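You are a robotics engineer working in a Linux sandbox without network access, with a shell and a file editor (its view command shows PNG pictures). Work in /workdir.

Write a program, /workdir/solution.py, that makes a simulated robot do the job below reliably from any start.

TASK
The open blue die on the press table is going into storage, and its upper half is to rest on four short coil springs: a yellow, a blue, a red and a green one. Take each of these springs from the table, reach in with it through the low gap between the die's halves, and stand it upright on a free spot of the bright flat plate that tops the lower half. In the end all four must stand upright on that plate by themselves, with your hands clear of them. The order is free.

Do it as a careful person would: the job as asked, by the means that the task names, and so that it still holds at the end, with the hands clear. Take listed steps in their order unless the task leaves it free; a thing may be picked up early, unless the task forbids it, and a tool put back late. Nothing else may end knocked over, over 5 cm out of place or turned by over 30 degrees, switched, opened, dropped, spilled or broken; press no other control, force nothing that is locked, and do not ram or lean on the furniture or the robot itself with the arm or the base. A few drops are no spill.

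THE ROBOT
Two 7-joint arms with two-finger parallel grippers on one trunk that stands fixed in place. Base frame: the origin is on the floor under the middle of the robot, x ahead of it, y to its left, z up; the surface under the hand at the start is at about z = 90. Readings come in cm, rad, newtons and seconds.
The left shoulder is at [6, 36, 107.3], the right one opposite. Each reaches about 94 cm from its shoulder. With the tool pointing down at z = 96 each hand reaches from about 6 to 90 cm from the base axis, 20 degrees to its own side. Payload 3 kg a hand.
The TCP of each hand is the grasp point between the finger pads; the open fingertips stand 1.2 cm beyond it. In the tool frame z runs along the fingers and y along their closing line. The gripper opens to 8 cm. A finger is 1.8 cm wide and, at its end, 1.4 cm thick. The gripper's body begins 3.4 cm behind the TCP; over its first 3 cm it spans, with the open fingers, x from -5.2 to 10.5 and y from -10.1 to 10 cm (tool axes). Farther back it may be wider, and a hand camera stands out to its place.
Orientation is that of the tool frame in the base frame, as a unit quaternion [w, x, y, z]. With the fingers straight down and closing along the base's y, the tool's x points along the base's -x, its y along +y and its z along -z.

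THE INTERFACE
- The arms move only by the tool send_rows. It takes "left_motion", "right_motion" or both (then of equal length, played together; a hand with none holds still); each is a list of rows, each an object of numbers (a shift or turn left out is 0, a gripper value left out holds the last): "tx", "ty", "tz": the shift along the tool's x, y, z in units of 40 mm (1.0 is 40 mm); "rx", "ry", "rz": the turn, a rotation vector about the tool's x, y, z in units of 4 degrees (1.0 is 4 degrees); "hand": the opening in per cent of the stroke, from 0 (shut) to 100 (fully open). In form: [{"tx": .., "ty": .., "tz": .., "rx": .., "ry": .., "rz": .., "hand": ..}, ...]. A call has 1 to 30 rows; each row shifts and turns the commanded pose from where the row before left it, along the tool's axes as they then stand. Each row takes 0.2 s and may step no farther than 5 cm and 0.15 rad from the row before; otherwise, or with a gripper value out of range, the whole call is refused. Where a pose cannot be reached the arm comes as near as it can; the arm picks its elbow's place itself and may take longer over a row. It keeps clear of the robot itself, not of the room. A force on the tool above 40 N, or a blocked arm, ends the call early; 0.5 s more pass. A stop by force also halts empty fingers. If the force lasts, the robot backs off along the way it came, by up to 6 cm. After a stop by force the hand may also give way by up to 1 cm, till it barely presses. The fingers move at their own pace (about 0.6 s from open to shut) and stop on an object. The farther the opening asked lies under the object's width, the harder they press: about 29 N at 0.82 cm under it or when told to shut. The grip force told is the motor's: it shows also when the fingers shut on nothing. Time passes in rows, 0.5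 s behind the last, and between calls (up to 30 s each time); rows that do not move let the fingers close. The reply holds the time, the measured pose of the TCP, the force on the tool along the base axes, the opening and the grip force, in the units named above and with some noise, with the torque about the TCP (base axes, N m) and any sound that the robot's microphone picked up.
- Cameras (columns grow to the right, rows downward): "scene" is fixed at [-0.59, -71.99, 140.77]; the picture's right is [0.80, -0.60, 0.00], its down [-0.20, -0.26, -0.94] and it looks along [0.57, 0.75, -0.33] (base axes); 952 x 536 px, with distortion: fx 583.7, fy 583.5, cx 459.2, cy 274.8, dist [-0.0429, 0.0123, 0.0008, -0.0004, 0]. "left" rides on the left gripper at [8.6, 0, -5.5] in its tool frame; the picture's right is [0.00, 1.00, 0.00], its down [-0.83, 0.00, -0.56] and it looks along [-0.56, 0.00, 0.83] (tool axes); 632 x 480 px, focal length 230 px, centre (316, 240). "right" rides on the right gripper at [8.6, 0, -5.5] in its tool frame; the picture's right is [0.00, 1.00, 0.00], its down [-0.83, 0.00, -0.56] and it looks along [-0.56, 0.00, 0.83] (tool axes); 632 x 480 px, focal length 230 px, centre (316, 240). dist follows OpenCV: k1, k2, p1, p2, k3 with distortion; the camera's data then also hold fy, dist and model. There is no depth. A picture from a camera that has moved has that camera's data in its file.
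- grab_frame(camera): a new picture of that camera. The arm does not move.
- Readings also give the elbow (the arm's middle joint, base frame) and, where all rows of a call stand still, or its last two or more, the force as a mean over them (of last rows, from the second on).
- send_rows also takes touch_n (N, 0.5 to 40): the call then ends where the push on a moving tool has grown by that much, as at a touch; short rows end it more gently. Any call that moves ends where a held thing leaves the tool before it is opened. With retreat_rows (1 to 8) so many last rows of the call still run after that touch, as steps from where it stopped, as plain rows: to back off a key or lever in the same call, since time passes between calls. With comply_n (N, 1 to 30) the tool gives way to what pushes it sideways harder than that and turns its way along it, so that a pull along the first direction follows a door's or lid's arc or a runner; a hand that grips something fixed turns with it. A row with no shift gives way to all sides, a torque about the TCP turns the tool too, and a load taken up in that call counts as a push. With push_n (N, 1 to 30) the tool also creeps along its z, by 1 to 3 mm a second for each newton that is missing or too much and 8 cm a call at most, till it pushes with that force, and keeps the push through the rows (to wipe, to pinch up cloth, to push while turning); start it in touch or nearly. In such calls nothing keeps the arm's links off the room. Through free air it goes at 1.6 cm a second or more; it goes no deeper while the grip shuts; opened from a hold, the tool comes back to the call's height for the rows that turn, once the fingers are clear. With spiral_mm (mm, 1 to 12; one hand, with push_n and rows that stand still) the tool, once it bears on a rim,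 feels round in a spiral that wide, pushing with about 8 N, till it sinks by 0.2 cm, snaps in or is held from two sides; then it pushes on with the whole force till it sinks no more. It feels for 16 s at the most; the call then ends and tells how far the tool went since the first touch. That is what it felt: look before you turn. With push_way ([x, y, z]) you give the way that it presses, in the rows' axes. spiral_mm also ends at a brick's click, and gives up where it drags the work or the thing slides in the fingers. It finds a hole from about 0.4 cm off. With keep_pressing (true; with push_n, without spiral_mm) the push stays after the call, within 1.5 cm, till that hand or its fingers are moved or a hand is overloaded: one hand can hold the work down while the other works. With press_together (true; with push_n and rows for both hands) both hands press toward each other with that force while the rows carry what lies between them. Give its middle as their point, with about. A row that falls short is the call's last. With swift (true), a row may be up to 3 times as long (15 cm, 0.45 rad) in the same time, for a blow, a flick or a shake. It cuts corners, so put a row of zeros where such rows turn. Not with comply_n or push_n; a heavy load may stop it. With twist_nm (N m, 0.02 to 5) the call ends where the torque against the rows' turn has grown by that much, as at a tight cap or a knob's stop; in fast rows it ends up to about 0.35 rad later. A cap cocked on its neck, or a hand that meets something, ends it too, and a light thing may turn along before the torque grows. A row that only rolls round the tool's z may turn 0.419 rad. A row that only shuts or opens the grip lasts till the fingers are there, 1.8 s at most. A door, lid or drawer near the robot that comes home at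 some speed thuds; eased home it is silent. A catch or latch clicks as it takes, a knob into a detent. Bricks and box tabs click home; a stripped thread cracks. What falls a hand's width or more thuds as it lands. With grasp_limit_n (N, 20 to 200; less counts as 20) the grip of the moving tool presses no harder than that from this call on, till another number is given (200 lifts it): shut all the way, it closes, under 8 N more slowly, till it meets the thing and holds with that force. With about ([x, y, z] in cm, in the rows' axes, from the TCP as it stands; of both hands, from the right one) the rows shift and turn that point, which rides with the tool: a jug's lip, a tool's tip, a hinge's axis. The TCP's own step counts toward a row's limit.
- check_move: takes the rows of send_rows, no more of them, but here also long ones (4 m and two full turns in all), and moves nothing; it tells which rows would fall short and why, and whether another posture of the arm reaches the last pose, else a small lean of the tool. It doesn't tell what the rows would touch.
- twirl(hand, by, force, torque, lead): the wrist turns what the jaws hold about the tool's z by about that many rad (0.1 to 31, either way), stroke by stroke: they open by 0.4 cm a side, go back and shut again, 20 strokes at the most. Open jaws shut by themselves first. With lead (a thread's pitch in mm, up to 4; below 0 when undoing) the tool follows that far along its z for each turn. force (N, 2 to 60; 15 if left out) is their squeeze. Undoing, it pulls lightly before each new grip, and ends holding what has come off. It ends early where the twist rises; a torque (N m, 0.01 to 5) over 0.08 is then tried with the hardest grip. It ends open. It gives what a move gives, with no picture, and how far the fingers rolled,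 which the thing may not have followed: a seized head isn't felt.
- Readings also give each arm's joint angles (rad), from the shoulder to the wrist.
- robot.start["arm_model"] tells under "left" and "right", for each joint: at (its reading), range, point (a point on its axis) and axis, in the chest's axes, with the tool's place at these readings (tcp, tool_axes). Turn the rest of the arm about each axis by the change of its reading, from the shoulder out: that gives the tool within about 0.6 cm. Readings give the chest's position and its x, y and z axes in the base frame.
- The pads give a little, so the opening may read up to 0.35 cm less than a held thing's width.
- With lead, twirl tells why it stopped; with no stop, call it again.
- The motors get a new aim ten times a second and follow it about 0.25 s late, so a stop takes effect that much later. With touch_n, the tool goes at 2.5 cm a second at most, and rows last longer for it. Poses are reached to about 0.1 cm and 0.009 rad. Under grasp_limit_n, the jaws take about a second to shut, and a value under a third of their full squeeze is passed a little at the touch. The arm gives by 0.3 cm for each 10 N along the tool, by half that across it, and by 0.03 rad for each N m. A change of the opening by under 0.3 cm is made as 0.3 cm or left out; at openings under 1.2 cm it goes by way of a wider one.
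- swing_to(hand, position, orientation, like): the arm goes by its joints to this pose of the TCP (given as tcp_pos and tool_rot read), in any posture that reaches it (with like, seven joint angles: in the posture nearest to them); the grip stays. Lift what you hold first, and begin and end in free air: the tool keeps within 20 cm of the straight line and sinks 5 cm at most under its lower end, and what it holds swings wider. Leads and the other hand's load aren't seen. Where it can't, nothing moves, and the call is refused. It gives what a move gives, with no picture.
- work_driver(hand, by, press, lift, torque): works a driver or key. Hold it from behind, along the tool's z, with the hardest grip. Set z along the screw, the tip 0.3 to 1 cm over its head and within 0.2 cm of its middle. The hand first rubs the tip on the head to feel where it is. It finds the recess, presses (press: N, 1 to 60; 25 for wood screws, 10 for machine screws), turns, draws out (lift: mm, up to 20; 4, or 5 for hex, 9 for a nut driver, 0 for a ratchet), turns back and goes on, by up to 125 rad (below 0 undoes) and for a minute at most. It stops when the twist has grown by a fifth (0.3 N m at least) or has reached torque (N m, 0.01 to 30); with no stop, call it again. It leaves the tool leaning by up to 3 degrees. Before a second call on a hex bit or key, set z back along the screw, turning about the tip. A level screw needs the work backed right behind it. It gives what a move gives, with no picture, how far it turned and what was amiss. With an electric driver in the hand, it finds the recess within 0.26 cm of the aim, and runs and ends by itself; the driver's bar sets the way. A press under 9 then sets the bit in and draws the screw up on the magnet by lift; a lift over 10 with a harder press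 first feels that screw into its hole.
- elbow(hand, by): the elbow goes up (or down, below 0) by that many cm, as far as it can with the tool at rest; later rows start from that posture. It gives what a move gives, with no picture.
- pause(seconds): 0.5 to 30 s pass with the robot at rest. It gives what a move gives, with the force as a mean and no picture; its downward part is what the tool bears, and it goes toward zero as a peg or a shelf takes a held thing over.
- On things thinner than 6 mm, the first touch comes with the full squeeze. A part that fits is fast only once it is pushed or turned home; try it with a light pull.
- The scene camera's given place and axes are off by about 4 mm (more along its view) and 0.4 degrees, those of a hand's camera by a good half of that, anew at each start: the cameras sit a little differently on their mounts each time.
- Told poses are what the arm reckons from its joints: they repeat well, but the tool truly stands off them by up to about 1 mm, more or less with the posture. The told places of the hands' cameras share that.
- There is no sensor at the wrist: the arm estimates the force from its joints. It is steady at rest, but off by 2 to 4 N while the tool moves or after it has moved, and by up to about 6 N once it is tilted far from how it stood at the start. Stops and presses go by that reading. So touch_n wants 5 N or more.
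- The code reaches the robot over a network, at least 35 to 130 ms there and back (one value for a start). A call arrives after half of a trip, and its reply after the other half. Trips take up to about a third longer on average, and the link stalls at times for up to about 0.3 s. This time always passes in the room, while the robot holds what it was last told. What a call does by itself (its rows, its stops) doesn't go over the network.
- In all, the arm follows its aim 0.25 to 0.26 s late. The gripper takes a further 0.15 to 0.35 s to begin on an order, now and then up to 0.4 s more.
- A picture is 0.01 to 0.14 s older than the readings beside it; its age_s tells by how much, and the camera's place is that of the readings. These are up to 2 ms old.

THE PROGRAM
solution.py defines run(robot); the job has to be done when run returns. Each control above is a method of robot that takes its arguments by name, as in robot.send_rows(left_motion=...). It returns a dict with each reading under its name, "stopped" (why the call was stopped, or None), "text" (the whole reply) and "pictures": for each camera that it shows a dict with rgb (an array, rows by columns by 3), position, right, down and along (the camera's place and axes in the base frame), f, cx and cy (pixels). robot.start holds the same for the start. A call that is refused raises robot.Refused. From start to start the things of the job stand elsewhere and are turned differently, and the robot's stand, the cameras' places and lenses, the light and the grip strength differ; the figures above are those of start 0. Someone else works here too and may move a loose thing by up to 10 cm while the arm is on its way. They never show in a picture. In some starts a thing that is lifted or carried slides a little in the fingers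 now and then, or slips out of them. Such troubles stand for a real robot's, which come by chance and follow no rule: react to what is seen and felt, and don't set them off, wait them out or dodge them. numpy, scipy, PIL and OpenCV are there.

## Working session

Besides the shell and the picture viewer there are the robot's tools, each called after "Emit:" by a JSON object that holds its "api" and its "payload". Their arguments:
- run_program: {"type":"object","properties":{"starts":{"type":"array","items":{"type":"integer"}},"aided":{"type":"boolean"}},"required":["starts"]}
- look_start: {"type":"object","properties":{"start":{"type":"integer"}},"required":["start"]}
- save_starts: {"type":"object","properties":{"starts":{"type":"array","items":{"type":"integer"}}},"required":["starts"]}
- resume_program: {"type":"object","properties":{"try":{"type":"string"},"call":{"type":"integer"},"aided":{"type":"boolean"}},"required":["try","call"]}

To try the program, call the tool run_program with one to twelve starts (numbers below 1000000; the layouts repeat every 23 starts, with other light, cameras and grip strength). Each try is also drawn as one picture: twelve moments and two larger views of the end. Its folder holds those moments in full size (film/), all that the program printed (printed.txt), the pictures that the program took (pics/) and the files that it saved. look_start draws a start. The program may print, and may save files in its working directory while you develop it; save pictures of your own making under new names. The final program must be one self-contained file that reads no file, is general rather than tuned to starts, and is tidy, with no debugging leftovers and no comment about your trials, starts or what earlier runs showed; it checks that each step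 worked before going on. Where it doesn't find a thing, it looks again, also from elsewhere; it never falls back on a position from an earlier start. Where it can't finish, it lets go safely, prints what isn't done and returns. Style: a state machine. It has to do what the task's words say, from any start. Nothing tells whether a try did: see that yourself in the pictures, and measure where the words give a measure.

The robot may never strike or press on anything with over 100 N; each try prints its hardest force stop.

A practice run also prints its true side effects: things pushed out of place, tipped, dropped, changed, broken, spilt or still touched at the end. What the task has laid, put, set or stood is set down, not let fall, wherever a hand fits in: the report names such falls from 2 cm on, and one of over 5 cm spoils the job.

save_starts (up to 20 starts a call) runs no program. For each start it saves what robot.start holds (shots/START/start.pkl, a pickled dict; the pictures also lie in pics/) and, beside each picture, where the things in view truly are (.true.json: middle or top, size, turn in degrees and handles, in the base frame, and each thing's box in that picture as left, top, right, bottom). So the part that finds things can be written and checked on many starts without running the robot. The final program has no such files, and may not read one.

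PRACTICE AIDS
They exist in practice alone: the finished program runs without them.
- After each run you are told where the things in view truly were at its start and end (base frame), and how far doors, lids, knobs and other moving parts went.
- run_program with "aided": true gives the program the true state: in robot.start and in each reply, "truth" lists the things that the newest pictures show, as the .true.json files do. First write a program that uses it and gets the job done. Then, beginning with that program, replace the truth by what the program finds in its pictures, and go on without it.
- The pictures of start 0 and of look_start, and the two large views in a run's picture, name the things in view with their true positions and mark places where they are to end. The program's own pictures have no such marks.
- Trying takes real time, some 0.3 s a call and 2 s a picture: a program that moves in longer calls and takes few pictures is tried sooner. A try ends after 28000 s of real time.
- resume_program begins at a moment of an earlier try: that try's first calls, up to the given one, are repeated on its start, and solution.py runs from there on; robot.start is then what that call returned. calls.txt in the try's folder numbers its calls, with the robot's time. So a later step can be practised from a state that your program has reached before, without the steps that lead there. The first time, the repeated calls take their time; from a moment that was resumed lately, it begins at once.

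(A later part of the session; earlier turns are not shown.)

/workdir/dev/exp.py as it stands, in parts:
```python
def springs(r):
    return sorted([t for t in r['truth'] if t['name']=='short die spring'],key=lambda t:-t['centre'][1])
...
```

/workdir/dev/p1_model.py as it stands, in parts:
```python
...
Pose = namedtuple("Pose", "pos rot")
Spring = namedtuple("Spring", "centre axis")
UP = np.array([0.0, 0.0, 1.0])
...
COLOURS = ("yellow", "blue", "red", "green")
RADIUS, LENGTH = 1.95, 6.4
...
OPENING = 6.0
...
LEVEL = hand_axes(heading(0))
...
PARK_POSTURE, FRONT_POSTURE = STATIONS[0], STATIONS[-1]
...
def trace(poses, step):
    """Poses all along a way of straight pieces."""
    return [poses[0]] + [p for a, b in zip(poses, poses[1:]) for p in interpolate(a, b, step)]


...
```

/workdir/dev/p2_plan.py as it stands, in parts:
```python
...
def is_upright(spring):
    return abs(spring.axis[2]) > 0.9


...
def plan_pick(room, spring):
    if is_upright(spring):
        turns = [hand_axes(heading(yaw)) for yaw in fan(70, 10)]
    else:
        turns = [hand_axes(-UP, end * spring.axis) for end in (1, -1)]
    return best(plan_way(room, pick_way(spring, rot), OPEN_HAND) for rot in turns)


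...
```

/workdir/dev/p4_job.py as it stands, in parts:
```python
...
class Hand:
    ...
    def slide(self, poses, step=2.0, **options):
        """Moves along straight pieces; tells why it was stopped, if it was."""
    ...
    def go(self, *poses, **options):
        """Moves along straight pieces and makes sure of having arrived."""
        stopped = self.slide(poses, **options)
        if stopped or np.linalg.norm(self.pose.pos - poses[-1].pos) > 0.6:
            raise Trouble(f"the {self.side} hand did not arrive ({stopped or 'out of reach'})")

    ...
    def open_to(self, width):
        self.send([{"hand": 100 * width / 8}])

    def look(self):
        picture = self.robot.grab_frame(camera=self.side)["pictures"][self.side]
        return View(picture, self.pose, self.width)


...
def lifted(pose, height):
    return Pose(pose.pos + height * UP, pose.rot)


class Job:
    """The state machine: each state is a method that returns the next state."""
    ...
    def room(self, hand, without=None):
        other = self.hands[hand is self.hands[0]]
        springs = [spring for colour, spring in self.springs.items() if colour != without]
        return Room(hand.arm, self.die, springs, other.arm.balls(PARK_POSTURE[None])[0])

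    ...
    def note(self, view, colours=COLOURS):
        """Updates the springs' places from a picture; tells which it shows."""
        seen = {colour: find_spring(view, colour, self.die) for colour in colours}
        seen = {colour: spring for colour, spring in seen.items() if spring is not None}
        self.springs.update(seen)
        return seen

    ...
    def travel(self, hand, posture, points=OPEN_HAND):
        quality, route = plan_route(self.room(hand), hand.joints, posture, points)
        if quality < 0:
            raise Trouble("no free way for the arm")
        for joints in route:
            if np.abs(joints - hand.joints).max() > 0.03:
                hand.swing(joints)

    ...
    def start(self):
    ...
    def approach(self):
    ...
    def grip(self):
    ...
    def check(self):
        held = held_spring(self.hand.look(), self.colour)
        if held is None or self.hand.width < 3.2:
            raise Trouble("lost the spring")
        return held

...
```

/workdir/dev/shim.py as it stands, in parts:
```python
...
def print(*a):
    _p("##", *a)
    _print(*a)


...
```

```bash
cd /workdir; for s in 2 3 4 8 12; do echo "=== $s"; grep -B7 -A5 "left the tool" runs/006_start$s/trace.txt | cut -c1-230; done
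```

```text
=== 2
    59 look right | [40.2 29.3 93.2] t0 | [ 40.  -25.4  93.2] t0 | [ 70.1  10.  114.2] t0 | [ 73.5   3.  114.2] t0
    60 send_rows r t=100.2 [ 39.82 -25.12  93.2 ] yaw -70 pitch 29.7 q [-0.84  0.7   1.62  2.59 -1.31  1.89 -0.28] w 6.00 F [-0.1 -0.5 -3.4]   
    61 look right | [40.2 29.3 93.2] t0 | [ 40.  -25.4  93.2] t0 IN[ 0.32  0.08 -0.  ] | [ 70.1  10.  114.2] t0 | [ 73.5   3.  114.2] t0
== grip green
    62 send_rows r t=102.1 [ 39.82 -25.12  93.21] yaw -70 pitch 29.7 q [-0.84  0.7   1.62  2.59 -1.31  1.89 -0.28] w 3.81 F [-0.2 -0.1 -3.5]   
    63 look right | [40.2 29.3 93.2] t0 | [ 40.  -25.4  93.2] t0 IN[ 0.32  0.08 -0.01] | [ 70.1  10.  114.2] t0 | [ 73.5   3.  114.2] t0
== lift green
    64 send_rows r t=104.2 [ 39.81 -25.2  107.5 ] yaw -70 pitch 30.0 q [-1.12  0.79  2.1   2.52 -1.2   2.15 -0.53] w 2.03 F [ 0.   0.4 -3.7] stopped in row 8 (right hand): the held thing left the tool  
    65 look right | [40.2 29.3 93.2] t0 | [ 33.8 -24.6  91.8] t90 | [ 70.1  10.  114.2] t0 | [ 73.5   3.  114.2] t0
## Trouble: lost the spring
== survey green
    66 swing_to  r t=106.0 [ 35.04   3.95 121.9 ] yaw -1 pitch 30.1 q [-0.65  0.83  2.25  2.33 -1.61  1.78 -1.3 ] w 0.00 F [ 0.5  1.8 -5. ]   
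    67 send_rows r t=107.2 [ 35.06   3.95 121.92] yaw 0 pitch 30.1 q [-0.65  0.84  2.25  2.33 -1.62  1.78 -1.3 ] w 6.05 F [ 0.5  1.9 -4.8]   
=== 3
    59 look left | [38.3 25.5 93.2] t0 | [ 37.8 -30.8  93.2] t0 | [ 73.6  -2.  114.2] t0 | [ 70.1  -9.  114.2] t0
    60 send_rows l t=100.1 [ 37.55 -30.6   93.13] yaw -40 pitch 30.1 q [ 0.28  0.91  1.04  1.86 -2.29  0.89 -1.21] w 6.00 F [-1.   1.2 -0.1]   
    61 look left | [38.3 25.5 93.2] t0 | [ 37.8 -30.8  93.2] t0 IN[0.32 0.01 0.07] | [ 73.6  -2.  114.2] t0 | [ 70.1  -9.  114.2] t0
== grip green
    62 send_rows l t=101.8 [ 37.56 -30.59  93.15] yaw -40 pitch 30.0 q [ 0.28  0.91  1.04  1.86 -2.29  0.9  -1.21] w 3.64 F [-2.1 -0.1 -0.2]   
    63 look left | [38.3 25.5 93.2] t0 | [ 37.8 -30.8  93.2] t0 IN[ 0.32 -0.01  0.05] | [ 73.6  -2.  114.2] t0 | [ 70.1  -9.  114.2] t0
== lift green
    64 send_rows l t=103.7 [ 37.44 -30.58 105.12] yaw -40 pitch 30.1 q [ 0.17  0.74  1.2   1.86 -2.03  0.85 -1.39] w 0.00 F [ 1.9  0.7 -0.1] stopped in row 7 (left hand): the held thing left the tool  
    65 look left | [38.3 25.5 93.2] t0 | [ 32.6 -31.2  92.3] t95 | [ 73.6  -2.  114.2] t0 | [ 70.1  -9.  114.2] t0
## Trouble: lost the spring
== survey green
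    66 swing_to  l t=106.2 [ 35.08  -3.89 121.92] yaw -0 pitch 30.2 q [-0.67  0.83  2.26  2.33 -1.61  1.77 -1.3 ] w 0.00 F [ 0.1  0.  -0.1]   
    67 send_rows l t=107.5 [ 35.09  -3.91 121.89] yaw 0 pitch 30.1 q [-0.66  0.83  2.25  2.33 -1.61  1.77 -1.3 ] w 6.00 F [0.3 0.1 0. ]   
--
== grip yellow
    75 send_rows l t=115.7 [38.16 25.13 93.22] yaw 70 pitch 30.0 q [-0.81  1.08  1.65  2.61 -1.42  2.23 -0.2 ] w 3.88 F [-2.1 -1.5  2.3]   
    76 look left | [38.3 25.5 93.2] t0 IN[ 0.4  -0.   -0.02] | [ 33.2 -31.7  91.8] t90 | [ 73.6  -2.  114.2] t0 | [ 70.1  -9.  114.2] t0
== lift yellow
    77 send_rows l t=117.9 [ 38.18  25.18 107.74] yaw 70 pitch 30.2 q [-0.94  1.07  2.06  2.52 -1.24  2.42 -0.4 ] w 3.88 F [-0.2 -1.   1.6]   
    78 look left | [ 38.3  25.5 107.7] t0 IN[ 0.34 -0.   -0.04] | [ 33.2 -31.7  91.8] t90 | [ 73.6  -2.  114.2] t0 | [ 70.1  -9.  114.2] t0
== carry yellow
    79 swing_to  l t=120.4 [ 47.95  -0.92 118.55] yaw 15 pitch 30.1 q [-0.47  1.11  2.    2.2  -1.94  2.05 -1.32] w 0.00 F [0.9 0.  0.3] stopped (left hand): the held thing left the tool  heard: thud, thud, thud
## Trouble: the left arm did not finish its swing
== survey yellow
    80 swing_to  l t=121.6 [ 35.09  -3.92 121.9 ] yaw -0 pitch 29.7 q [-0.67  0.82  2.26  2.33 -1.61  1.76 -1.3 ] w 0.00 F [-1.2 -0.4  2.2]   
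    81 send_rows l t=122.9 [ 35.08  -3.95 121.9 ] yaw 0 pitch 30.1 q [-0.67  0.82  2.25  2.33 -1.61  1.76 -1.3 ] w 6.00 F [ 0.4 -1.6  1.4]   
    82 look left | [ 42.2 -32.3  91.8] t90 | [ 33.2 -31.7  91.8] t90 | [ 73.6  -2.  114.2] t0 | [ 70.1  -9.  114.2] t0
=== 4
== grip green
    78 send_rows l t=132.6 [ 38.73 -24.94  93.13] yaw -20 pitch 30.3 q [ 0.15  1.04  1.26  2.   -2.24  1.38 -1.14] w 3.59 F [0.1 3.2 1.3]   
    79 look left | [ 73.7   2.9 114.2] t0 | [ 39.3 -25.1  93.2] t0 IN[0.59 0.04 0.07] | [ 70.2  -4.  114.2] t0 | [ 70.   10.1 114.2] t0
== lift green
    80 send_rows l t=135.0 [ 38.77 -24.86 107.72] yaw -20 pitch 30.5 q [ 0.02  0.9   1.51  1.97 -2.03  1.39 -1.33] w 3.59 F [ 2.1  2.6 -0.3]   
    81 look left | [ 73.7   2.9 114.2] t0 | [ 39.4 -25.  107.8] t0 IN[0.64 0.08 0.09] | [ 70.2  -4.  114.2] t0 | [ 70.   10.1 114.2] t0
== carry green
    82 swing_to  l t=137.9 [ 47.95   2.98 118.58] yaw -0 pitch 29.9 q [-0.91  1.    2.12  2.4  -1.85  1.55 -1.46] w 0.00 F [1.5 2.3 2.3] stopped (left hand): the held thing left the tool  heard: thud, thud, thud
## Trouble: the left arm did not finish its swing
== survey green
    83 swing_to  l t=139.3 [ 35.09  -3.89 121.85] yaw 0 pitch 30.4 q [-0.67  0.82  2.25  2.33 -1.6   1.76 -1.29] w 0.00 F [1.7 2.2 1.6]   
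    84 send_rows l t=140.7 [ 35.09  -3.93 121.88] yaw -0 pitch 30.1 q [-0.67  0.82  2.26  2.33 -1.61  1.76 -1.3 ] w 5.97 F [2.1 1.  3.4]   
    85 look left | [ 73.7   2.9 114.2] t0 | [-0.6 -1.1 75.8] t90 | [ 70.2  -4.  114.2] t0 | [ 70.   10.1 114.2] t0
=== 8
== grip blue
    12 send_rows r t=22.1 [39.82  5.88 93.2 ] yaw 0 pitch 30.3 q [-0.2   0.62  1.36  2.43 -1.92  1.38 -0.78] w 3.85 F [-0.3 -1.3  0. ]   
    13 look right | [39.4 26.  93.2] t0 | [ 38.8 -16.9  93.2] t0 | [40.2  5.9 93.2] t0 IN[0.38 0.02 0.  ] | [ 39.8 -10.1  93.2] t0
== lift blue
    14 send_rows r t=24.3 [ 39.88   5.89 107.72] yaw -0 pitch 30.3 q [-0.64  0.59  1.89  2.4  -1.71  1.4  -1.06] w 3.85 F [-0.7 -0.9 -2. ]   
    15 look right | [39.4 26.  93.2] t0 | [ 38.8 -16.9  93.2] t0 | [ 40.2   5.9 107.7] t0 IN[ 0.32  0.01 -0.02] | [ 39.8 -10.1  93.2] t0
== carry blue
    16 swing_to  r t=26.0 [ 47.83   0.36 118.3 ] yaw -4 pitch 30.7 q [-0.89  0.72  2.08  2.29 -1.69  1.45 -1.35] w 0.00 F [ 0.3 -1.3 -0.2] stopped (right hand): the held thing left the tool  heard: thud
## Trouble: the right arm did not finish its swing
== survey blue
    17 swing_to  r t=27.2 [ 35.09   3.89 121.92] yaw 0 pitch 30.2 q [-0.67  0.83  2.26  2.33 -1.61  1.76 -1.3 ] w 0.00 F [ 0.5 -0.2 -0.1]   
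    18 send_rows r t=28.6 [ 35.08   3.89 121.87] yaw -0 pitch 30.2 q [-0.67  0.83  2.26  2.33 -1.61  1.76 -1.3 ] w 5.99 F [ 0.7 -0.8 -0.3]   
    19 look right | [39.4 26.  93.2] t0 | [ 38.8 -16.9  93.2] t0 | [49.3  4.3 91.8] t90 | [ 39.8 -10.1  93.2] t0
=== 12
== grip yellow
    57 send_rows r t=104.0 [43.08 22.24 93.15] yaw 10 pitch 30.2 q [ 0.13  1.03  1.24  1.96 -2.18  1.46 -1.1 ] w 3.63 F [ 1.6 -0.2 -0.5]   
    58 look right | [43.4 22.3 93.2] t0 IN[0.33 0.   0.05] | [ 75.1  10.1 114.2] t0 | [42.9  0.1 93.2] t0 | [ 78.6   2.9 114.2] t0
== lift yellow
    59 send_rows r t=106.4 [ 43.19  22.19 107.73] yaw 10 pitch 30.2 q [ 0.01  0.88  1.48  1.93 -1.98  1.48 -1.28] w 3.63 F [ 0.2  1.  -2.6]   
    60 look right | [ 43.5  22.3 107.8] t0 IN[0.32 0.05 0.07] | [ 75.1  10.1 114.2] t0 | [42.9  0.1 93.2] t0 | [ 78.6   2.9 114.2] t0
== carry yellow
    61 swing_to  r t=108.8 [ 52.97   1.91 118.57] yaw -15 pitch 30.2 q [-0.52  0.91  1.88  2.07 -1.86  1.8  -1.33] w 0.00 F [ 1.5  0.7 -1.9] stopped (right hand): the held thing left the tool  heard: thud
## Trouble: the right arm did not finish its swing
== survey yellow
    62 swing_to  r t=110.3 [ 35.07   3.89 121.85] yaw 0 pitch 29.9 q [-0.67  0.82  2.26  2.33 -1.61  1.76 -1.3 ] w 0.00 F [ 0.8  1.5 -1.4]   
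    63 send_rows r t=111.7 [ 35.06   3.91 121.89] yaw 0 pitch 30.0 q [-0.67  0.82  2.26  2.33 -1.61  1.76 -1.3 ] w 5.99 F [ 0.8  1.5 -1.5]   
    64 look right | [47.8  8.3 91.8] t90 | [ 75.1  10.1 114.2] t0 | [38.2 -0.3 91.8] t90 | [ 78.6   2.9 114.2] t0
--
== grip blue
    71 send_rows r t=120.3 [38.27 -0.31 92.19] yaw -172 pitch 60.3 q [-0.55  1.25  1.52  2.06 -0.81  1.51 -1.87] w 3.59 F [ 1.1 -0.1 -0.5]   
    72 look right | [47.8  8.3 91.8] t90 | [ 75.1  10.1 114.2] t0 | [38.2 -0.3 91.8] t90 IN[ 0.39  0.02 -0.07] | [ 78.6   2.9 114.2] t0
== lift blue
    73 send_rows r t=122.7 [ 38.23  -0.32 106.67] yaw -172 pitch 60.2 q [-0.56  1.15  1.76  1.93 -0.61  1.73 -1.83] w 3.59 F [ 1.6  0.3 -3.1]   
    74 look right | [47.8  8.3 91.8] t90 | [ 75.1  10.1 114.2] t0 | [ 38.2  -0.3 106.3] t90 IN[ 0.37  0.02 -0.03] | [ 78.6   2.9 114.2] t0
== carry blue
    75 swing_to  r t=124.2 [ 39.89  -0.65 106.07] yaw -173 pitch 66.5 q [-0.58  1.18  1.78  1.96 -0.73  1.71 -1.8 ] w 0.00 F [ 1.5 -0.3 -0.6] stopped (right hand): the held thing left the tool LIKE-OFF 1.15 heard: thud, thud
## Trouble: the right arm did not finish its swing
== survey blue
    76 swing_to  r t=126.2 [ 35.1    3.95 121.87] yaw 0 pitch 30.0 q [-0.67  0.82  2.25  2.33 -1.61  1.76 -1.3 ] w 0.00 F [ 1.8  1.4 -1.7]   
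    77 send_rows r t=127.7 [ 35.09   3.9  121.92] yaw 0 pitch 30.0 q [-0.67  0.82  2.26  2.33 -1.61  1.76 -1.3 ] w 6.02 F [ 1.2  1.5 -0.7]   
    78 look right | [47.8  8.3 91.8] t90 | [ 75.1  10.1 114.2] t0 | [53.2  1.6 91.8] t90 | [ 78.6   2.9 114.2] t0
```

```bash
cd /workdir; for s in 0 2 3 5 6 8; do echo "=== $s"; grep -B5 -A3 "not where" runs/006_start$s/trace.txt | cut -c1-150; done; for s in 0 2 3 4 5 6 7 8 9 10 11 12; do echo $s $(grep -o "t[0-9]* IN\[[^]]*\]" runs/006_start$s/trace.txt | sed 's/IN//' | awk '{gsub(/[\[\]]/," ");printf "%s,%.1f,%.1f ",$1,$2,$4}'); done
```

```text
=== 0
     5 swing_to  l t=15.1 [ 28.57  -4.4  139.79] yaw 45 pitch 5.8 q [-0.31 -0.25  1.65  1.62 -1.16  2.09 -0.72] w 6.01 F [-0.8  2.6  0.6]   
     6 swing_to  l t=17.5 [ 37.88 -10.95 107.69] yaw -0 pitch 30.0 q [-0.3   0.74  1.74  2.28 -1.78  1.61 -1.07] w 6.01 F [ 2.5  0.5 -1.3]   
     7 look left | [43.9 21.8 93.2] t0 | [ 44.3 -29.2  93.2] t0 | [42.7  7.5 93.2] t0 | [ 44.3 -11.   93.2] t0
     8 send_rows l t=19.8 [ 37.88 -11.04  96.67] yaw -0 pitch 30.0 q [-0.11  0.79  1.44  2.31 -1.92  1.58 -0.88] w 6.01 F [ 2.  -0.3 -0.3]   
     9 look left | [43.9 21.8 93.2] t0 | [ 44.3 -29.2  93.2] t0 | [42.7  7.5 93.2] t0 | [46.1 -3.2 93.2] t0
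## The red spring is not where it was.
    10 send_rows l t=21.7 [ 37.91 -11.09 107.76] yaw 0 pitch 29.9 q [-0.3   0.73  1.73  2.27 -1.77  1.61 -1.07] w 6.01 F [ 1.8  1.9 -0.9]   
== choose red
== approach red
=== 2
     5 swing_to  l t=14.3 [ 28.56  -4.42 139.79] yaw 45 pitch 5.8 q [-0.29 -0.37  1.54  1.63 -1.07  2.   -0.77] w 6.00 F [ 3.4 -2.2  2.6]   
     6 swing_to  l t=16.9 [ 33.49  -9.97 107.67] yaw 0 pitch 29.9 q [-0.29  0.76  1.81  2.34 -1.73  1.71 -1.01] w 6.00 F [ 0.  -1.5  0.4]   
     7 look left | [40.2 29.3 93.2] t0 | [ 40.  -25.4  93.2] t0 | [39.1 12.  93.2] t0 | [ 39.9 -10.   93.2] t0
     8 send_rows l t=19.1 [ 33.43 -10.02  96.73] yaw -0 pitch 29.8 q [-0.1   0.78  1.51  2.38 -1.86  1.66 -0.83] w 6.00 F [-0.8 -3.6  2.2]   
     9 look left | [40.2 29.3 93.2] t0 | [ 40.  -25.4  93.2] t0 | [39.1 12.  93.2] t0 | [ 31.  -10.4  93.2] t0 IN[-2.44 -0.38 -3.52]
## The red spring is not where it was.
    10 send_rows l t=20.9 [ 33.57  -9.98 107.73] yaw 0 pitch 30.2 q [-0.3   0.75  1.82  2.34 -1.73  1.7  -1.02] w 6.00 F [-1.1 -2.5 -1.4]   
== choose red
== approach red
=== 3
== approach red
    27 swing_to  r t=49.1 [ 34.04 -10.34 107.74] yaw -50 pitch 30.0 q [-0.73  0.6   2.06  2.42 -1.13  2.01 -0.56] w 6.00 F [-0.6  1.3  2.7]   
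    28 look right | [38.3 25.5 93.2] t0 | [ 37.8 -30.8  93.2] t0 | [ 73.6  -2.  114.2] t0 | [ 38.2 -15.3  93.2] t0
    29 send_rows r t=51.3 [ 34.11 -10.53  96.64] yaw -50 pitch 29.9 q [-0.46  0.45  1.65  2.5  -1.15  1.75 -0.41] w 6.00 F [-2.2 -0.2  4.1]   
    30 look right | [38.3 25.5 93.2] t0 | [ 37.8 -30.8  93.2] t0 | [ 73.6  -2.  114.2] t0 | [40.3 -9.4 93.2] t0
## The red spring is not where it was.
    31 send_rows r t=53.1 [ 34.1  -10.33 107.73] yaw -50 pitch 30.4 q [-0.73  0.59  2.06  2.42 -1.13  2.   -0.56] w 6.00 F [-2.6  1.1  2.8]   
== choose red
== approach red
=== 5
     5 swing_to  r t=15.2 [ 28.59   4.35 139.78] yaw -45 pitch 5.6 q [-0.29 -0.38  1.54  1.63 -1.06  2.   -0.76] w 5.99 F [ 5.3  3.4 -4.2]   
     6 swing_to  r t=17.9 [ 39.61   5.69 107.66] yaw 0 pitch 29.7 q [-0.54  0.79  1.87  2.42 -1.82  1.59 -1.09] w 5.99 F [ 2.6  3.4 -2.4]   
     7 look right | [47.  28.2 93.2] t0 | [ 45.3 -27.9  93.2] t0 | [46.   5.7 93.2] t0 | [ 46.5 -10.7  93.2] t0
     8 send_rows r t=20.3 [39.48  5.65 96.7 ] yaw -0 pitch 30.0 q [-0.34  0.78  1.55  2.45 -1.95  1.55 -0.9 ] w 5.99 F [ 5.1  2.2 -0.8]   
     9 look right | [47.  28.2 93.2] t0 | [ 45.3 -27.9  93.2] t0 | [54.2  3.4 93.2] t0 | [ 46.5 -10.7  93.2] t0
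## The blue spring is not where it was.
    10 send_rows r t=22.3 [ 39.68   5.67 107.77] yaw 0 pitch 30.5 q [-0.55  0.79  1.87  2.41 -1.81  1.58 -1.1 ] w 5.99 F [ 5.   3.2 -2.5]   
== choose blue
== approach red
=== 6
     5 swing_to  l t=14.6 [ 28.56  -4.41 139.77] yaw 45 pitch 5.6 q [-0.3  -0.35  1.56  1.63 -1.09  2.02 -0.76] w 6.01 F [ 0.6 -0.5  0.6]   
     6 swing_to  l t=17.3 [ 39.46  -3.86 107.66] yaw 0 pitch 29.9 q [-0.62  0.8   1.92  2.47 -1.81  1.59 -1.1 ] w 6.01 F [ 0.7 -3.  -0.3]   
     7 look left | [44.3 26.6 93.2] t0 | [ 46.5 -26.1  93.2] t0 | [45.3 13.7 93.2] t0 | [45.9 -3.9 93.2] t0
     8 send_rows l t=19.7 [39.54 -3.95 96.71] yaw -0 pitch 29.9 q [-0.41  0.77  1.59  2.5  -1.96  1.52 -0.89] w 6.01 F [ 0.9 -2.8  1. ]   
     9 look left | [44.3 26.6 93.2] t0 | [ 46.5 -26.1  93.2] t0 | [45.3 13.7 93.2] t0 | [ 44.7 -12.3  93.2] t0
## The red spring is not where it was.
    10 send_rows l t=21.7 [ 39.47  -3.84 107.7 ] yaw -0 pitch 30.1 q [-0.63  0.8   1.93  2.47 -1.81  1.58 -1.1 ] w 6.01 F [ 0.9 -5.2 -0.8]   
== choose red
== approach red
=== 8
== approach yellow
    20 swing_to  r t=31.3 [ 33.38  23.84 107.71] yaw 20 pitch 30.0 q [ 0.03  0.88  1.57  2.07 -1.99  1.49 -1.26] w 5.99 F [ 0.1 -2.4  0.1]   
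    21 look right | [39.4 26.  93.2] t0 | [ 38.8 -16.9  93.2] t0 | [49.3  4.3 91.8] t90 | [ 39.8 -10.1  93.2] t0
    22 send_rows r t=33.5 [33.42 23.79 96.64] yaw 20 pitch 29.9 q [ 0.13  0.96  1.36  2.1  -2.15  1.46 -1.11] w 5.99 F [ 0.4 -1.5  0.8]   
    23 look right | [46.7 19.6 93.2] t0 | [ 38.8 -16.9  93.2] t0 | [49.3  4.3 91.8] t90 | [ 39.8 -10.1  93.2] t0
## The yellow spring is not where it was.
    24 send_rows r t=35.4 [ 33.41  23.8  107.68] yaw 20 pitch 30.0 q [ 0.02  0.88  1.57  2.07 -1.99  1.47 -1.27] w 5.99 F [-0.2 -1.1 -0.9]   
== choose yellow
== approach yellow
0 t0,0.4,0.0 t0,0.5,0.0 t1,0.5,-0.1 t0,0.5,-0.1 t0,0.5,0.0 t0,0.4,0.0 t0,0.5,0.0 t0,0.4,0.0 t0,0.3,0.0 t0,0.3,-0.0 t0,0.3,-0.0 t1,0.3,0.1 t0,0.3,0.0 t0,0.3,-0.0 t0,0.3,0.0 t0,0.4,-0.0 t0,0.5,0.0 t0,0.4,-0.0 t0,0.4,0.0 t0,0.5,0.0 t0,0.4,-0.0 t0,0.4,-0.1 t0,0.3,-0.1 t0,0.4,-0.0 t0,0.6,-0.1 t0,0.6,-0.1 t1,0.6,-0.1 t0,0.6,-0.1
2 t0,-2.4,-3.5 t0,0.2,0.1 t0,0.2,0.0 t0,0.3,0.0 t0,0.3,0.0 t0,0.3,0.1 t0,0.2,-0.0 t0,0.2,0.0 t0,0.4,-0.1 t0,0.4,-0.0 t0,0.3,-0.1 t0,0.3,-0.1 t0,0.4,-0.0 t0,0.4,-0.0 t0,0.4,-0.0 t0,0.3,-0.0 t0,0.3,-0.0 t0,0.3,0.0 t0,0.2,-0.0 t0,0.3,-0.0 t0,0.3,0.0 t0,0.3,0.0 t0,0.2,-0.0 t0,0.2,-0.0 t90,0.3,0.0 t90,0.4,0.0 t90,0.4,0.0 t180,0.3,0.0 t180,0.3,0.0 t180,0.3,0.0 t180,0.4,0.1
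3 t0,0.4,0.1 t0,0.3,0.1 t0,0.3,0.1 t0,0.3,0.1 t0,0.3,0.1 t1,0.4,0.1 t0,0.3,0.1 t0,0.4,-0.1 t0,0.4,-0.1 t0,0.3,-0.1 t0,0.4,0.0 t0,0.4,-0.0 t0,0.4,-0.1 t0,0.4,-0.1 t0,0.3,0.1 t0,0.3,0.1 t0,0.4,-0.0 t0,0.4,-0.0 t0,0.3,-0.0
4 t0,0.4,0.1 t0,0.5,0.0 t0,0.4,0.1 t0,0.5,0.1 t0,0.5,0.0 t0,0.4,0.0 t0,0.5,0.1 t0,0.4,0.0 t0,0.5,0.0 t0,0.5,0.0 t0,0.5,-0.0 t0,0.5,0.1 t0,0.5,0.0 t0,0.5,0.0 t0,0.3,-0.0 t0,0.3,0.0 t0,0.3,0.1 t0,0.4,-0.0 t0,0.3,0.0 t0,0.4,0.0 t0,0.4,0.0 t0,0.4,-0.0 t0,0.6,0.1 t0,0.6,0.1 t90,0.4,-0.0 t90,0.4,-0.0 t90,0.4,0.0 t180,0.4,-0.0 t180,0.5,-0.0 t180,0.4,-0.0 t180,0.4,-0.0
5 t0,0.3,0.1 t0,0.3,0.1 t0,0.3,0.0 t0,0.3,0.1 t0,0.3,0.1 t0,0.3,0.1 t0,0.3,0.1 t0,0.4,0.0 t0,0.4,0.0 t0,0.3,-0.0 t0,0.3,0.0 t0,0.3,0.1 t0,0.4,0.1 t0,0.3,0.1 t0,0.4,-0.0 t0,0.3,-0.0 t0,0.3,-0.1 t0,0.2,0.0 t0,0.3,0.0 t0,0.3,0.1 t0,0.3,0.1 t0,0.3,-0.0 t0,0.3,-0.0 t0,0.3,0.1 t0,0.3,-0.0 t0,0.3,0.0 t0,0.3,0.0 t0,0.3,0.0
6 t0,0.3,0.0 t0,0.5,0.0 t0,0.4,0.1 t0,0.4,-0.0 t0,0.3,-0.0 t0,0.5,0.0 t0,0.4,-0.0 t0,0.3,0.1 t0,0.2,0.1 t0,0.2,0.1 t0,0.2,0.1 t0,0.2,0.1 t0,0.2,0.1 t0,0.2,0.1 t0,0.3,0.0 t0,0.6,-0.0 t0,0.6,-0.1 t0,0.6,0.0 t0,0.6,-0.0 t0,0.6,-0.1 t0,0.5,-0.0 t0,0.3,0.1 t0,0.3,0.1 t0,0.3,0.1 t0,0.3,0.1 t0,0.3,0.1 t0,0.3,0.1 t0,0.2,0.0
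7 t0,0.4,0.1 t0,0.4,0.1 t0,0.4,0.1 t0,0.3,0.1 t0,0.3,0.1 t0,0.4,0.1 t0,0.3,0.1 t0,0.4,-0.0 t0,0.4,-0.0 t0,0.4,0.0 t0,0.4,-0.1 t0,0.4,0.0 t0,0.4,-0.0 t0,0.4,-0.0 t0,0.4,-0.0 t0,0.3,0.0 t0,0.4,-0.0 t0,0.3,-0.0 t0,0.4,-0.1 t0,0.4,0.0 t0,0.3,-0.0 t0,0.4,0.0 t0,0.4,0.0 t0,0.3,-0.0 t0,0.3,0.0 t0,0.4,0.0 t0,0.4,-0.0 t0,0.4,0.0
8 t0,0.4,0.0 t0,0.4,0.0 t0,0.3,-0.0 t0,0.4,0.0 t0,0.4,0.1 t0,0.3,0.1 t0,0.3,0.1 t0,0.3,0.1 t0,0.3,0.1 t0,0.3,0.1 t0,0.2,0.0 t0,0.3,-0.0 t0,0.2,0.0 t0,0.4,-0.0 t1,0.3,0.0 t0,0.4,-0.0 t0,0.4,-0.0 t0,0.4,0.1 t0,0.4,0.1 t0,0.4,0.0 t0,0.4,0.0 t0,0.4,0.1 t0,0.4,0.0 t0,0.5,0.1
9 t0,0.3,0.0 t0,0.5,0.1 t0,0.5,0.0 t0,0.4,-0.0 t0,0.5,0.0 t0,0.5,0.0 t0,0.5,0.1 t0,0.4,0.1 t0,0.4,0.1 t0,0.5,0.1 t0,0.4,0.1 t1,0.4,0.2 t1,0.5,0.2 t0,0.4,0.2 t0,0.3,-0.0 t0,0.4,-0.0 t0,0.3,0.0 t0,0.3,-0.0 t1,0.3,0.0 t0,0.4,0.0 t0,0.3,-0.0 t0,0.5,0.0 t0,0.5,0.0 t0,0.4,0.1 t1,0.4,0.0 t0,0.5,0.1 t1,0.5,0.0 t1,0.4,0.0
10 t0,0.5,-0.0 t0,0.4,-0.0 t0,0.3,-0.0 t0,0.4,-0.0 t0,0.4,-0.0 t0,0.4,-0.1 t0,0.4,-0.0 t0,0.3,0.0 t0,0.2,0.0 t0,0.3,0.0 t0,0.3,0.0 t0,0.3,-0.0 t0,0.3,0.0 t0,0.3,0.0 t0,0.3,0.0 t0,0.3,0.1 t0,0.2,0.0 t0,0.2,0.0 t0,0.2,0.1 t1,0.3,0.0 t0,0.3,0.0 t0,0.3,-0.1 t0,0.3,-0.0 t0,0.4,-0.1 t0,0.3,-0.0 t0,0.3,-0.0 t0,0.3,0.0 t0,0.3,-0.0
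11 t0,0.3,-0.0 t0,0.3,-0.0 t0,0.3,-0.0 t0,0.3,-0.1 t0,0.3,-0.0 t0,0.3,0.0 t0,0.3,0.0 t0,0.5,-0.0 t0,0.4,-0.0 t0,0.4,-0.1 t0,0.5,0.0 t0,0.5,0.0 t1,0.5,0.1 t0,0.4,0.0 t0,0.4,-0.0 t0,0.5,-0.0 t0,0.5,0.0 t0,0.6,-0.0 t0,0.6,-0.0 t0,0.6,0.0 t0,0.5,-0.0 t0,0.4,0.0 t0,0.4,0.0 t0,0.3,0.0 t0,0.3,0.0 t1,0.4,0.1 t0,0.4,0.0 t0,0.4,-0.0
12 t0,0.4,0.1 t0,0.4,0.1 t0,0.3,0.1 t0,0.4,0.0 t0,0.4,-0.0 t0,0.4,-0.0 t0,0.4,0.0 t0,0.4,0.0 t0,0.4,-0.0 t0,0.4,0.1 t0,0.4,0.1 t0,0.4,-0.1 t0,0.3,-0.0 t0,0.4,0.0 t0,0.3,0.1 t0,0.3,0.1 t0,0.3,0.1 t90,0.4,-0.0 t90,0.4,-0.1 t90,0.4,-0.0
```

```bash
cd /workdir; cat > dev/exp2.py <<'E'


def _trial(self):
    self.start()
    hand = self.hands[0]; self.hand = hand
    import sys
    g = globals()
    for rep in range(3):
        for colour in COLOURS[:3]:
            self.colour = colour
            self.travel(hand, FRONT_POSTURE)
            self.note(hand.look())
            sp = self.springs[colour]
            if not is_upright(sp) or sp.centre[2] > 95 or sp.centre[2] < 92: continue
            g["SEATED"] = Spring(LEVEL.T @ (-0.3, 0, LENGTH / 2 - 4.4), LEVEL.T @ UP)
            self.pick = plan_pick(self.room(hand, colour), sp)
            if self.pick.quality < 0.4: continue
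            try:
                if self.approach() != self.grip: continue
                self.grip()
                base = hand.pose
                for p in (lifted(base, 14), Pose(base.pos + (3, -12, 20), base.rot), lifted(base, 14), lifted(base, 1.5)):
                    hand.slide([p]); self.check()
                hand.slide([lifted(base, -1)], step=0.15, touch_n=5)
                hand.open_to(OPENING)
                hand.go(*self.pick.way[1::-1])
            except Trouble as e:
                print("Trouble", e)
                hand.open_to(OPENING)
Job.run = _trial
E
cat dev/p1_model.py dev/p2_plan.py dev/p3_aided.py dev/p4_job.py dev/shim.py dev/exp2.py > solution.py; python3 -c "import solution"
```

```text
(no output)
```

Emit:
{"api": "run_program", "payload": {"starts": [1,3,5,8,12,14,16,17], "aided": true}}

```text
start 1: the program ran to its end; ended at 177 s after 137 calls; force stops 0; side effects: none; picture: runs/007_start1/film.png
truly, at the start (base frame, cm): short die spring middle [43.0, 17.8, 93.2], turned -85.0 degrees; die nest top [83.0, -2.0, 111.0], turned -90.0 degrees; short die spring middle [41.5, -16.1, 93.2], turned -73.0 degrees; short die spring middle [42.2, 0.3, 93.2], turned -24.0 degrees; short die spring middle [43.0, -8.6, 93.2], turned -90.0 degrees
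truly, at the end (base frame, cm): short die spring middle [43.0, 17.9, 93.2], turned -85.0 degrees; die nest top [83.0, -2.0, 111.0], turned -90.0 degrees; short die spring middle [41.5, -16.1, 93.2], turned -73.0 degrees; short die spring middle [42.2, 0.7, 93.2], turned -22.0 degrees; short die spring middle [43.0, -8.6, 93.2], turned -90.0 degrees
truly, parts that move: die lifter pad slides from 0 (shut) to 52 (open) mm: -0 at the start, -0 to -0 on the way, -0 at the end

start 3: the program ran to its end; ended at 185 s after 166 calls; force stops 0; side effects: spring tipped; spring tipped; spring on the floor; spring was dropped, not set down; short die spring was let fall 5 cm into its place; picture: runs/007_start3/film.png
truly, at the start (base frame, cm): short die spring middle [38.3, 25.5, 93.2], turned 117.0 degrees; die nest top [78.0, -2.0, 111.0], turned -90.0 degrees; short die spring middle [37.8, -30.8, 93.2], turned -157.0 degrees; short die spring middle [39.5, 3.8, 93.2], turned -112.0 degrees; short die spring middle [38.2, -15.3, 93.2], turned 27.0 degrees
truly, at the end (base frame, cm): short die spring middle [26.6, 10.3, 1.8], turned 5.0 degrees; die nest top [78.0, -2.0, 111.0], turned -90.0 degrees; short die spring middle [37.8, -30.8, 93.2], turned -157.0 degrees; short die spring middle [42.9, 8.6, 91.8], turned 133.0 degrees; short die spring middle [38.4, -15.2, 93.2], turned 47.0 degrees; die lifter pad middle [78.0, -2.0, 110.4], slid to -0.0 (shut 0.0, open 5.2); clamp nut middle [70.0, -42.4, 94.6], turned -90.0 degrees; rear die strap middle [70.0, -44.0, 92.8], turned -90.0 degrees
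truly, parts that move: die lifter pad slides from 0 (shut) to 52 (open) mm: -0 at the start, -0 to -0 on the way, -0 at the end
Trouble lost the spring
Trouble lost the spring
Trouble lost the spring
Trouble lost the spring
Trouble lost the spring

start 5: the program ran to its end; ended at 251 s after 194 calls; force stops 0; side effects: none; picture: runs/007_start5/film.png
truly, at the start (base frame, cm): short die spring middle [47.0, 28.2, 93.2], turned 118.0 degrees; die nest top [88.0, -2.0, 111.0], turned -90.0 degrees; short die spring middle [45.3, -27.9, 93.2], turned -121.0 degrees; short die spring middle [46.0, 5.7, 93.2], turned 151.0 degrees; short die spring middle [46.5, -10.7, 93.2], turned -66.0 degrees
truly, at the end (base frame, cm): short die spring middle [47.1, 28.2, 93.2], turned 118.0 degrees; die nest top [88.0, -2.0, 111.0], turned -90.0 degrees; short die spring middle [45.3, -27.9, 93.2], turned -121.0 degrees; short die spring middle [46.1, 5.8, 93.2], turned 153.0 degrees; short die spring middle [46.4, -11.0, 93.2], turned -65.0 degrees
truly, parts that move: die lifter pad slides from 0 (shut) to 52 (open) mm: -0 at the start, -0 to -0 on the way, -0 at the end

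start 8: the program ran to its end; ended at 183 s after 152 calls; force stops 0; side effects: spring tipped; picture: runs/007_start8/film.png
truly, at the start (base frame, cm): short die spring middle [39.4, 26.0, 93.2], turned -48.0 degrees; die nest top [78.0, -2.0, 111.0], turned -90.0 degrees; short die spring middle [38.8, -16.9, 93.2], turned 150.0 degrees; short die spring middle [40.2, 5.9, 93.2], turned -5.0 degrees; short die spring middle [39.8, -10.1, 93.2], turned -98.0 degrees
truly, at the end (base frame, cm): short die spring middle [39.5, 25.9, 93.2], turned -48.0 degrees; die nest top [78.0, -2.0, 111.0], turned -90.0 degrees; short die spring middle [38.8, -16.9, 93.2], turned 150.0 degrees; short die spring middle [43.5, 2.7, 91.8], turned 38.0 degrees; short die spring middle [40.1, -10.3, 93.2], turned -82.0 degrees; die lifter pad middle [78.0, -2.0, 110.4], slid to -0.0 (shut 0.0, open 5.2); clamp nut middle [56.2, 32.2, 94.6], turned -90.0 degrees
truly, parts that move: die lifter pad slides from 0 (shut) to 52 (open) mm: -0 at the start, -0 to -0 on the way, -0 at the end
Trouble lost the spring

start 12: the program ran to its end; ended at 134 s after 111 calls; force stops 0; side effects: spring tipped; short die spring was let fall 4 cm into its place; picture: runs/007_start12/film.png
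truly, at the start (base frame, cm): short die spring middle [43.4, 22.3, 93.2], turned 29.0 degrees; die nest top [83.0, 3.0, 111.0], turned -90.0 degrees; short die spring middle [41.9, -29.0, 93.2], turned -7.0 degrees; short die spring middle [42.9, 0.1, 93.2], turned 77.0 degrees; short die spring middle [42.2, -7.9, 93.2], turned 43.0 degrees
truly, at the end (base frame, cm): short die spring middle [48.0, 25.7, 91.8], turned -52.0 degrees; die nest top [83.0, 3.0, 111.0], turned -90.0 degrees; short die spring middle [41.9, -29.0, 93.2], turned -7.0 degrees; short die spring middle [42.5, 0.4, 93.2], turned 110.0 degrees; short die spring middle [42.2, -7.9, 93.2], turned 43.0 degrees
truly, parts that move: die lifter pad slides from 0 (shut) to 52 (open) mm: -0 at the start, -0 to -0 on the way, -0 at the end
Trouble lost the spring
Trouble lost the spring
Trouble lost the spring

start 14: the program ran to its end; ended at 232 s after 194 calls; force stops 0; side effects: none; picture: runs/007_start14/film.png
truly, at the start (base frame, cm): short die spring middle [49.7, 21.9, 93.2], turned 2.0 degrees; die nest top [88.0, -2.0, 111.0], turned -90.0 degrees; short die spring middle [48.3, -19.4, 93.2], turned 49.0 degrees; short die spring middle [48.1, 3.6, 93.2], turned 6.0 degrees; short die spring middle [49.9, -10.2, 93.2], turned 15.0 degrees
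truly, at the end (base frame, cm): short die spring middle [49.6, 21.7, 93.2], turned 3.0 degrees; die nest top [88.0, -2.0, 111.0], turned -90.0 degrees; short die spring middle [48.3, -19.4, 93.2], turned 49.0 degrees; short die spring middle [48.1, 3.5, 93.2], turned 6.0 degrees; short die spring middle [49.7, -10.4, 93.2], turned 13.0 degrees; die lifter pad middle [88.0, -2.0, 110.4], slid to -0.0 (shut 0.0, open 5.2)
truly, parts that move: die lifter pad slides from 0 (shut) to 52 (open) mm: -0 at the start, -0 to -0 on the way, -0 at the end

start 16: the program ran to its end; ended at 69 s after 61 calls; force stops 0; side effects: none; picture: runs/007_start16/film.png
truly, at the start (base frame, cm): short die spring middle [42.6, 9.5, 93.2], turned -59.0 degrees; die nest top [83.0, -2.0, 111.0], turned -90.0 degrees; short die spring middle [42.9, -34.1, 93.2], turned 47.0 degrees; short die spring middle [45.1, -4.8, 93.2], turned -25.0 degrees; short die spring middle [43.6, -15.0, 93.2], turned -123.0 degrees
truly, at the end (base frame, cm): short die spring middle [36.7, 4.3, 93.2], turned -60.0 degrees; die nest top [83.0, -2.0, 111.0], turned -90.0 degrees; short die spring middle [42.9, -34.1, 93.2], turned 47.0 degrees; short die spring middle [45.1, -4.8, 93.2], turned -25.0 degrees; short die spring middle [43.6, -15.0, 93.2], turned -123.0 degrees
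truly, parts that move: die lifter pad slides from 0 (shut) to 52 (open) mm: -0 at the start, -0 to -0 on the way, -0 at the end
The yellow spring is not where it was.

start 17: the program ran to its end; ended at 157 s after 127 calls; force stops 0; side effects: none; picture: runs/007_start17/film.png
truly, at the start (base frame, cm): short die spring middle [42.1, 22.6, 93.2], turned -122.0 degrees; die nest top [83.0, 3.0, 111.0], turned -90.0 degrees; short die spring middle [41.3, -32.6, 93.2], turned -103.0 degrees; short die spring middle [41.5, -1.2, 93.2], turned 75.0 degrees; short die spring middle [43.0, -8.8, 93.2], turned -90.0 degrees
truly, at the end (base frame, cm): short die spring middle [42.2, 22.4, 93.2], turned -102.0 degrees; die nest top [83.0, 3.0, 111.0], turned -90.0 degrees; short die spring middle [41.3, -32.6, 93.2], turned -103.0 degrees; short die spring middle [41.8, -1.5, 93.2], turned 68.0 degrees; short die spring middle [43.0, -8.8, 93.2], turned -90.0 degrees
truly, parts that move: die lifter pad slides from 0 (shut) to 52 (open) mm: -0 at the start, -0 to -0 on the way, -0 at the end
Trouble lost the spring
```

```bash
cd /workdir; for s in 1 3 5 8 12 14 16 17; do echo "--- $s"; python3 - <<E
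import re
out=[]
for l in open('runs/007_start$s/trace.txt'):
    if l.startswith('== grip'): out.append('\n'+l.split()[2][0]+':')
    m=re.search(r't(\d+) IN\[([^]]*)\]',l)
    if m and out:
        v=[float(x) for x in m.group(2).split()]; out.append('t%s,%.1f,%.1f'%(m.group(1),v[0],v[2]+1.2))
    if 'left the tool' in l: out.append('LOST@'+re.search(r'\[([^]]*)\]',l).group(1).split()[2])
    if 'Trouble' in l: out.append('T')
print(' '.join(out))
E
done
```

```text
--- 1

y: t0,-0.3,0.0 t0,-0.2,0.0 t0,-0.2,0.0 t0,-0.2,-0.1 t0,-0.2,0.1 t0,-0.1,0.1 
b: t0,-0.2,0.1 t0,-0.2,0.0 t0,-0.1,0.1 t0,-0.2,0.1 t0,-0.2,0.0 t0,-0.3,0.1 
y: t0,-0.3,0.1 t0,-0.3,0.1 t0,-0.3,0.1 t0,-0.3,0.1 t1,-0.3,0.0 t0,-0.2,0.0 
b: t0,-0.2,0.0 t0,-0.2,-0.0 t0,-0.2,0.1 t0,-0.1,0.0 t0,-0.2,0.0 t0,-0.3,0.1 
y: t0,-0.3,0.1 t0,-0.4,0.1 t0,-0.3,0.0 t0,-0.3,0.0 t0,-0.3,0.0 t0,-0.3,0.1 
b: t0,-0.1,0.0 t0,-0.1,0.1 t0,-0.2,0.0 t0,-0.1,0.1 t0,-0.2,0.0
--- 3

y: t0,-0.3,0.0 t0,-0.3,-0.0 t0,-0.3,-0.0 t0,-0.3,-0.0 t0,-0.3,0.1 t0,-0.3,0.1 
b: t0,-0.3,0.1 t0,-0.3,0.2 t0,-0.4,0.1 t0,-0.3,0.2 t0,-0.4,0.2 t0,-0.2,-0.0 
r: t0,-0.3,-0.0 LOST@102.56 T t0,-0.3,-0.0 
y: t0,-0.3,-0.0 t0,-0.3,0.0 t0,-0.3,0.1 t0,-0.3,-0.0 t0,-0.3,0.1 t0,-0.2,0.0 
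b: t0,-0.2,0.1 LOST@101.09 T t0,-0.3,-0.0 
r: t0,-0.3,-0.0 t0,-0.3,-0.0 t0,-0.4,0.0 t0,-0.3,0.1 t0,-0.4,0.0 t0,-0.2,-0.0 
y: t0,-0.4,-0.0 t0,-0.3,0.0 t0,-0.4,0.0 t0,-0.3,-0.1 LOST@100.75 T t0,-0.3,-0.0 
b: t0,-0.3,-0.0 LOST@103.76 T t0,-0.3,0.1 
r: t0,-0.3,0.1 t0,-0.4,0.1 t0,-0.4,0.1 t0,-0.4,0.1 LOST@106.34 T
--- 5

y: t0,-0.4,0.0 t0,-0.4,0.0 t0,-0.4,0.0 t0,-0.4,0.1 t0,-0.4,0.0 t0,-0.4,-0.0 
b: t0,-0.4,-0.0 t0,-0.4,0.0 t0,-0.4,-0.0 t0,-0.3,-0.1 t0,-0.4,0.0 t0,-0.3,0.0 
r: t0,-0.3,0.0 t0,-0.3,0.0 t0,-0.3,0.0 t0,-0.3,0.0 t0,-0.3,-0.0 t0,-0.3,-0.0 
y: t0,-0.3,0.0 t0,-0.4,-0.0 t0,-0.3,0.0 t0,-0.3,-0.1 t0,-0.3,-0.0 t0,-0.2,0.0 
b: t0,-0.3,-0.0 t0,-0.3,-0.0 t0,-0.3,-0.1 t0,-0.4,0.0 t0,-0.3,-0.0 t0,-0.3,-0.1 
r: t0,-0.3,-0.1 t0,-0.3,-0.0 t0,-0.2,-0.1 t0,-0.3,-0.0 t0,-0.3,-0.1 t0,-0.2,-0.1 
y: t0,-0.2,-0.1 t0,-0.3,-0.1 t0,-0.2,-0.1 t0,-0.3,-0.1 t0,-0.3,-0.0 t0,-0.3,0.1 
b: t0,-0.3,0.1 t0,-0.2,0.0 t0,-0.3,0.1 t0,-0.2,0.1 t0,-0.2,0.0 t0,-0.2,0.0 
r: t0,-0.2,0.0 t0,-0.3,0.0 t0,-0.2,0.1 t0,-0.3,0.1 t0,-0.3,0.1
--- 8

y: t0,-0.2,-0.0 t0,-0.3,0.0 t0,-0.3,0.1 t0,-0.2,-0.1 t0,-0.3,0.0 t0,-0.3,0.0 
b: t0,-0.3,0.0 t0,-0.3,0.0 t0,-0.3,0.0 t0,-0.3,0.1 LOST@100.6 T t0,-0.3,-0.1 
r: t0,-0.3,-0.1 t0,-0.3,-0.1 t0,-0.3,-0.1 t1,-0.2,-0.1 t1,0.1,-0.1 t0,-0.2,-0.0 
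y: t0,-0.3,-0.0 t0,-0.3,0.0 t0,-0.3,0.1 t0,-0.3,0.0 t0,-0.3,0.0 t0,-0.4,-0.0 
r: t0,-0.3,-0.0 t0,-0.3,0.0 t0,-0.4,-0.0 t0,-0.3,-0.0 t0,-0.4,-0.0 t0,-0.3,-0.0 
y: t0,-0.4,-0.0 t0,-0.3,-0.1 t0,-0.3,0.0 t0,-0.2,-0.1 t0,-0.3,0.0 t0,-0.3,0.0 
r: t0,-0.3,0.0 t0,-0.3,0.1 t0,-0.3,0.1 t0,-0.3,-0.0 t1,-0.3,0.1
--- 12

y: t0,-0.3,0.0 t0,-0.4,0.1 t0,-0.4,0.0 t0,-0.1,-0.1 t0,-0.2,0.0 t0,-0.4,-0.0 
b: t0,-0.4,-0.0 t0,-0.4,-0.0 t0,-0.3,-0.0 t0,-0.4,-0.0 t0,-0.5,-0.1 t0,-0.3,-0.0 
y: t0,-0.2,-0.0 t0,-0.3,0.0 t0,-0.3,-0.0 t0,-0.3,-0.0 t0,-0.2,0.0 t0,-0.3,-0.0 
b: t0,-0.4,-0.0 LOST@101.65 T t0,-0.3,-0.1 
y: t0,-0.3,-0.1 LOST@103.26 T t0,-0.3,0.0 
b: t0,-0.2,0.0 LOST@107.65 T
--- 14

y: t0,-0.3,0.1 t0,-0.4,0.1 t0,-0.4,0.1 t0,-0.3,0.1 t0,-0.3,0.1 t0,-0.3,0.1 
b: t0,-0.3,0.1 t0,-0.3,0.1 t0,-0.4,0.0 t0,-0.4,0.1 t0,-0.3,0.0 t0,-0.2,-0.0 
r: t0,-0.2,-0.0 t0,-0.3,-0.1 t0,-0.3,-0.1 t0,-0.2,0.0 t1,-0.3,0.0 t0,-0.4,0.1 
y: t0,-0.3,-0.0 t0,-0.3,0.0 t0,-0.3,0.0 t0,-0.3,-0.0 t0,-0.3,0.1 t0,-0.2,0.0 
b: t0,-0.2,0.0 t0,-0.2,0.0 t0,-0.2,0.0 t0,-0.2,0.0 t0,-0.2,-0.0 t0,-0.2,-0.0 
r: t0,-0.3,-0.0 t0,-0.3,-0.0 t0,-0.3,0.0 t0,-0.3,-0.0 t0,-0.3,0.0 t0,-0.3,0.1 
y: t0,-0.3,0.0 t1,-0.3,0.0 t1,-0.3,0.0 t1,-0.2,0.0 t0,-0.3,0.1 t0,-0.3,0.1 
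b: t0,-0.3,0.1 t0,-0.3,0.1 t0,-0.4,0.1 t0,-0.3,0.1 t0,-0.3,0.1 t0,-0.2,0.1 
r: t0,-0.2,0.1 t0,-0.2,0.1 t0,-0.2,0.1 t0,-0.2,0.0 t0,-0.3,0.1
--- 16

y: t0,-0.3,0.1 t0,-0.2,0.1 t0,-0.3,0.1 t0,-0.2,0.2 t0,-0.3,0.1 t0,-0.2,0.0 
y: t0,-0.3,0.0 t0,-0.3,0.1 t0,-0.3,0.1 t0,-0.3,0.0 t0,-0.3,0.1
--- 17

y: t0,-0.3,-0.1 LOST@101.74 T t0,-0.3,0.0 
b: t0,-0.3,0.1 t0,-0.4,-0.0 t0,-0.0,-0.0 t0,-0.1,0.0 t0,-0.1,0.0 t0,-0.3,0.0 
y: t0,-0.3,-0.0 t0,-0.4,-0.0 t0,-0.3,-0.1 t0,-0.2,-0.0 t0,-0.2,-0.1 t0,-0.2,0.1 
b: t0,-0.2,0.1 t0,-0.2,0.1 t0,-0.2,0.1 t0,-0.2,0.1 t0,-0.3,-0.0 t0,-0.3,0.0 
y: t0,-0.4,0.0 t0,-0.4,-0.0 t0,-0.3,-0.1 t0,-0.4,-0.1 t0,-0.4,-0.0 t0,-0.3,0.1 
b: t0,-0.3,0.0 t0,-0.3,-0.0 t0,-0.2,0.0 t0,-0.3,0.1 t0,-0.2,0.0
```

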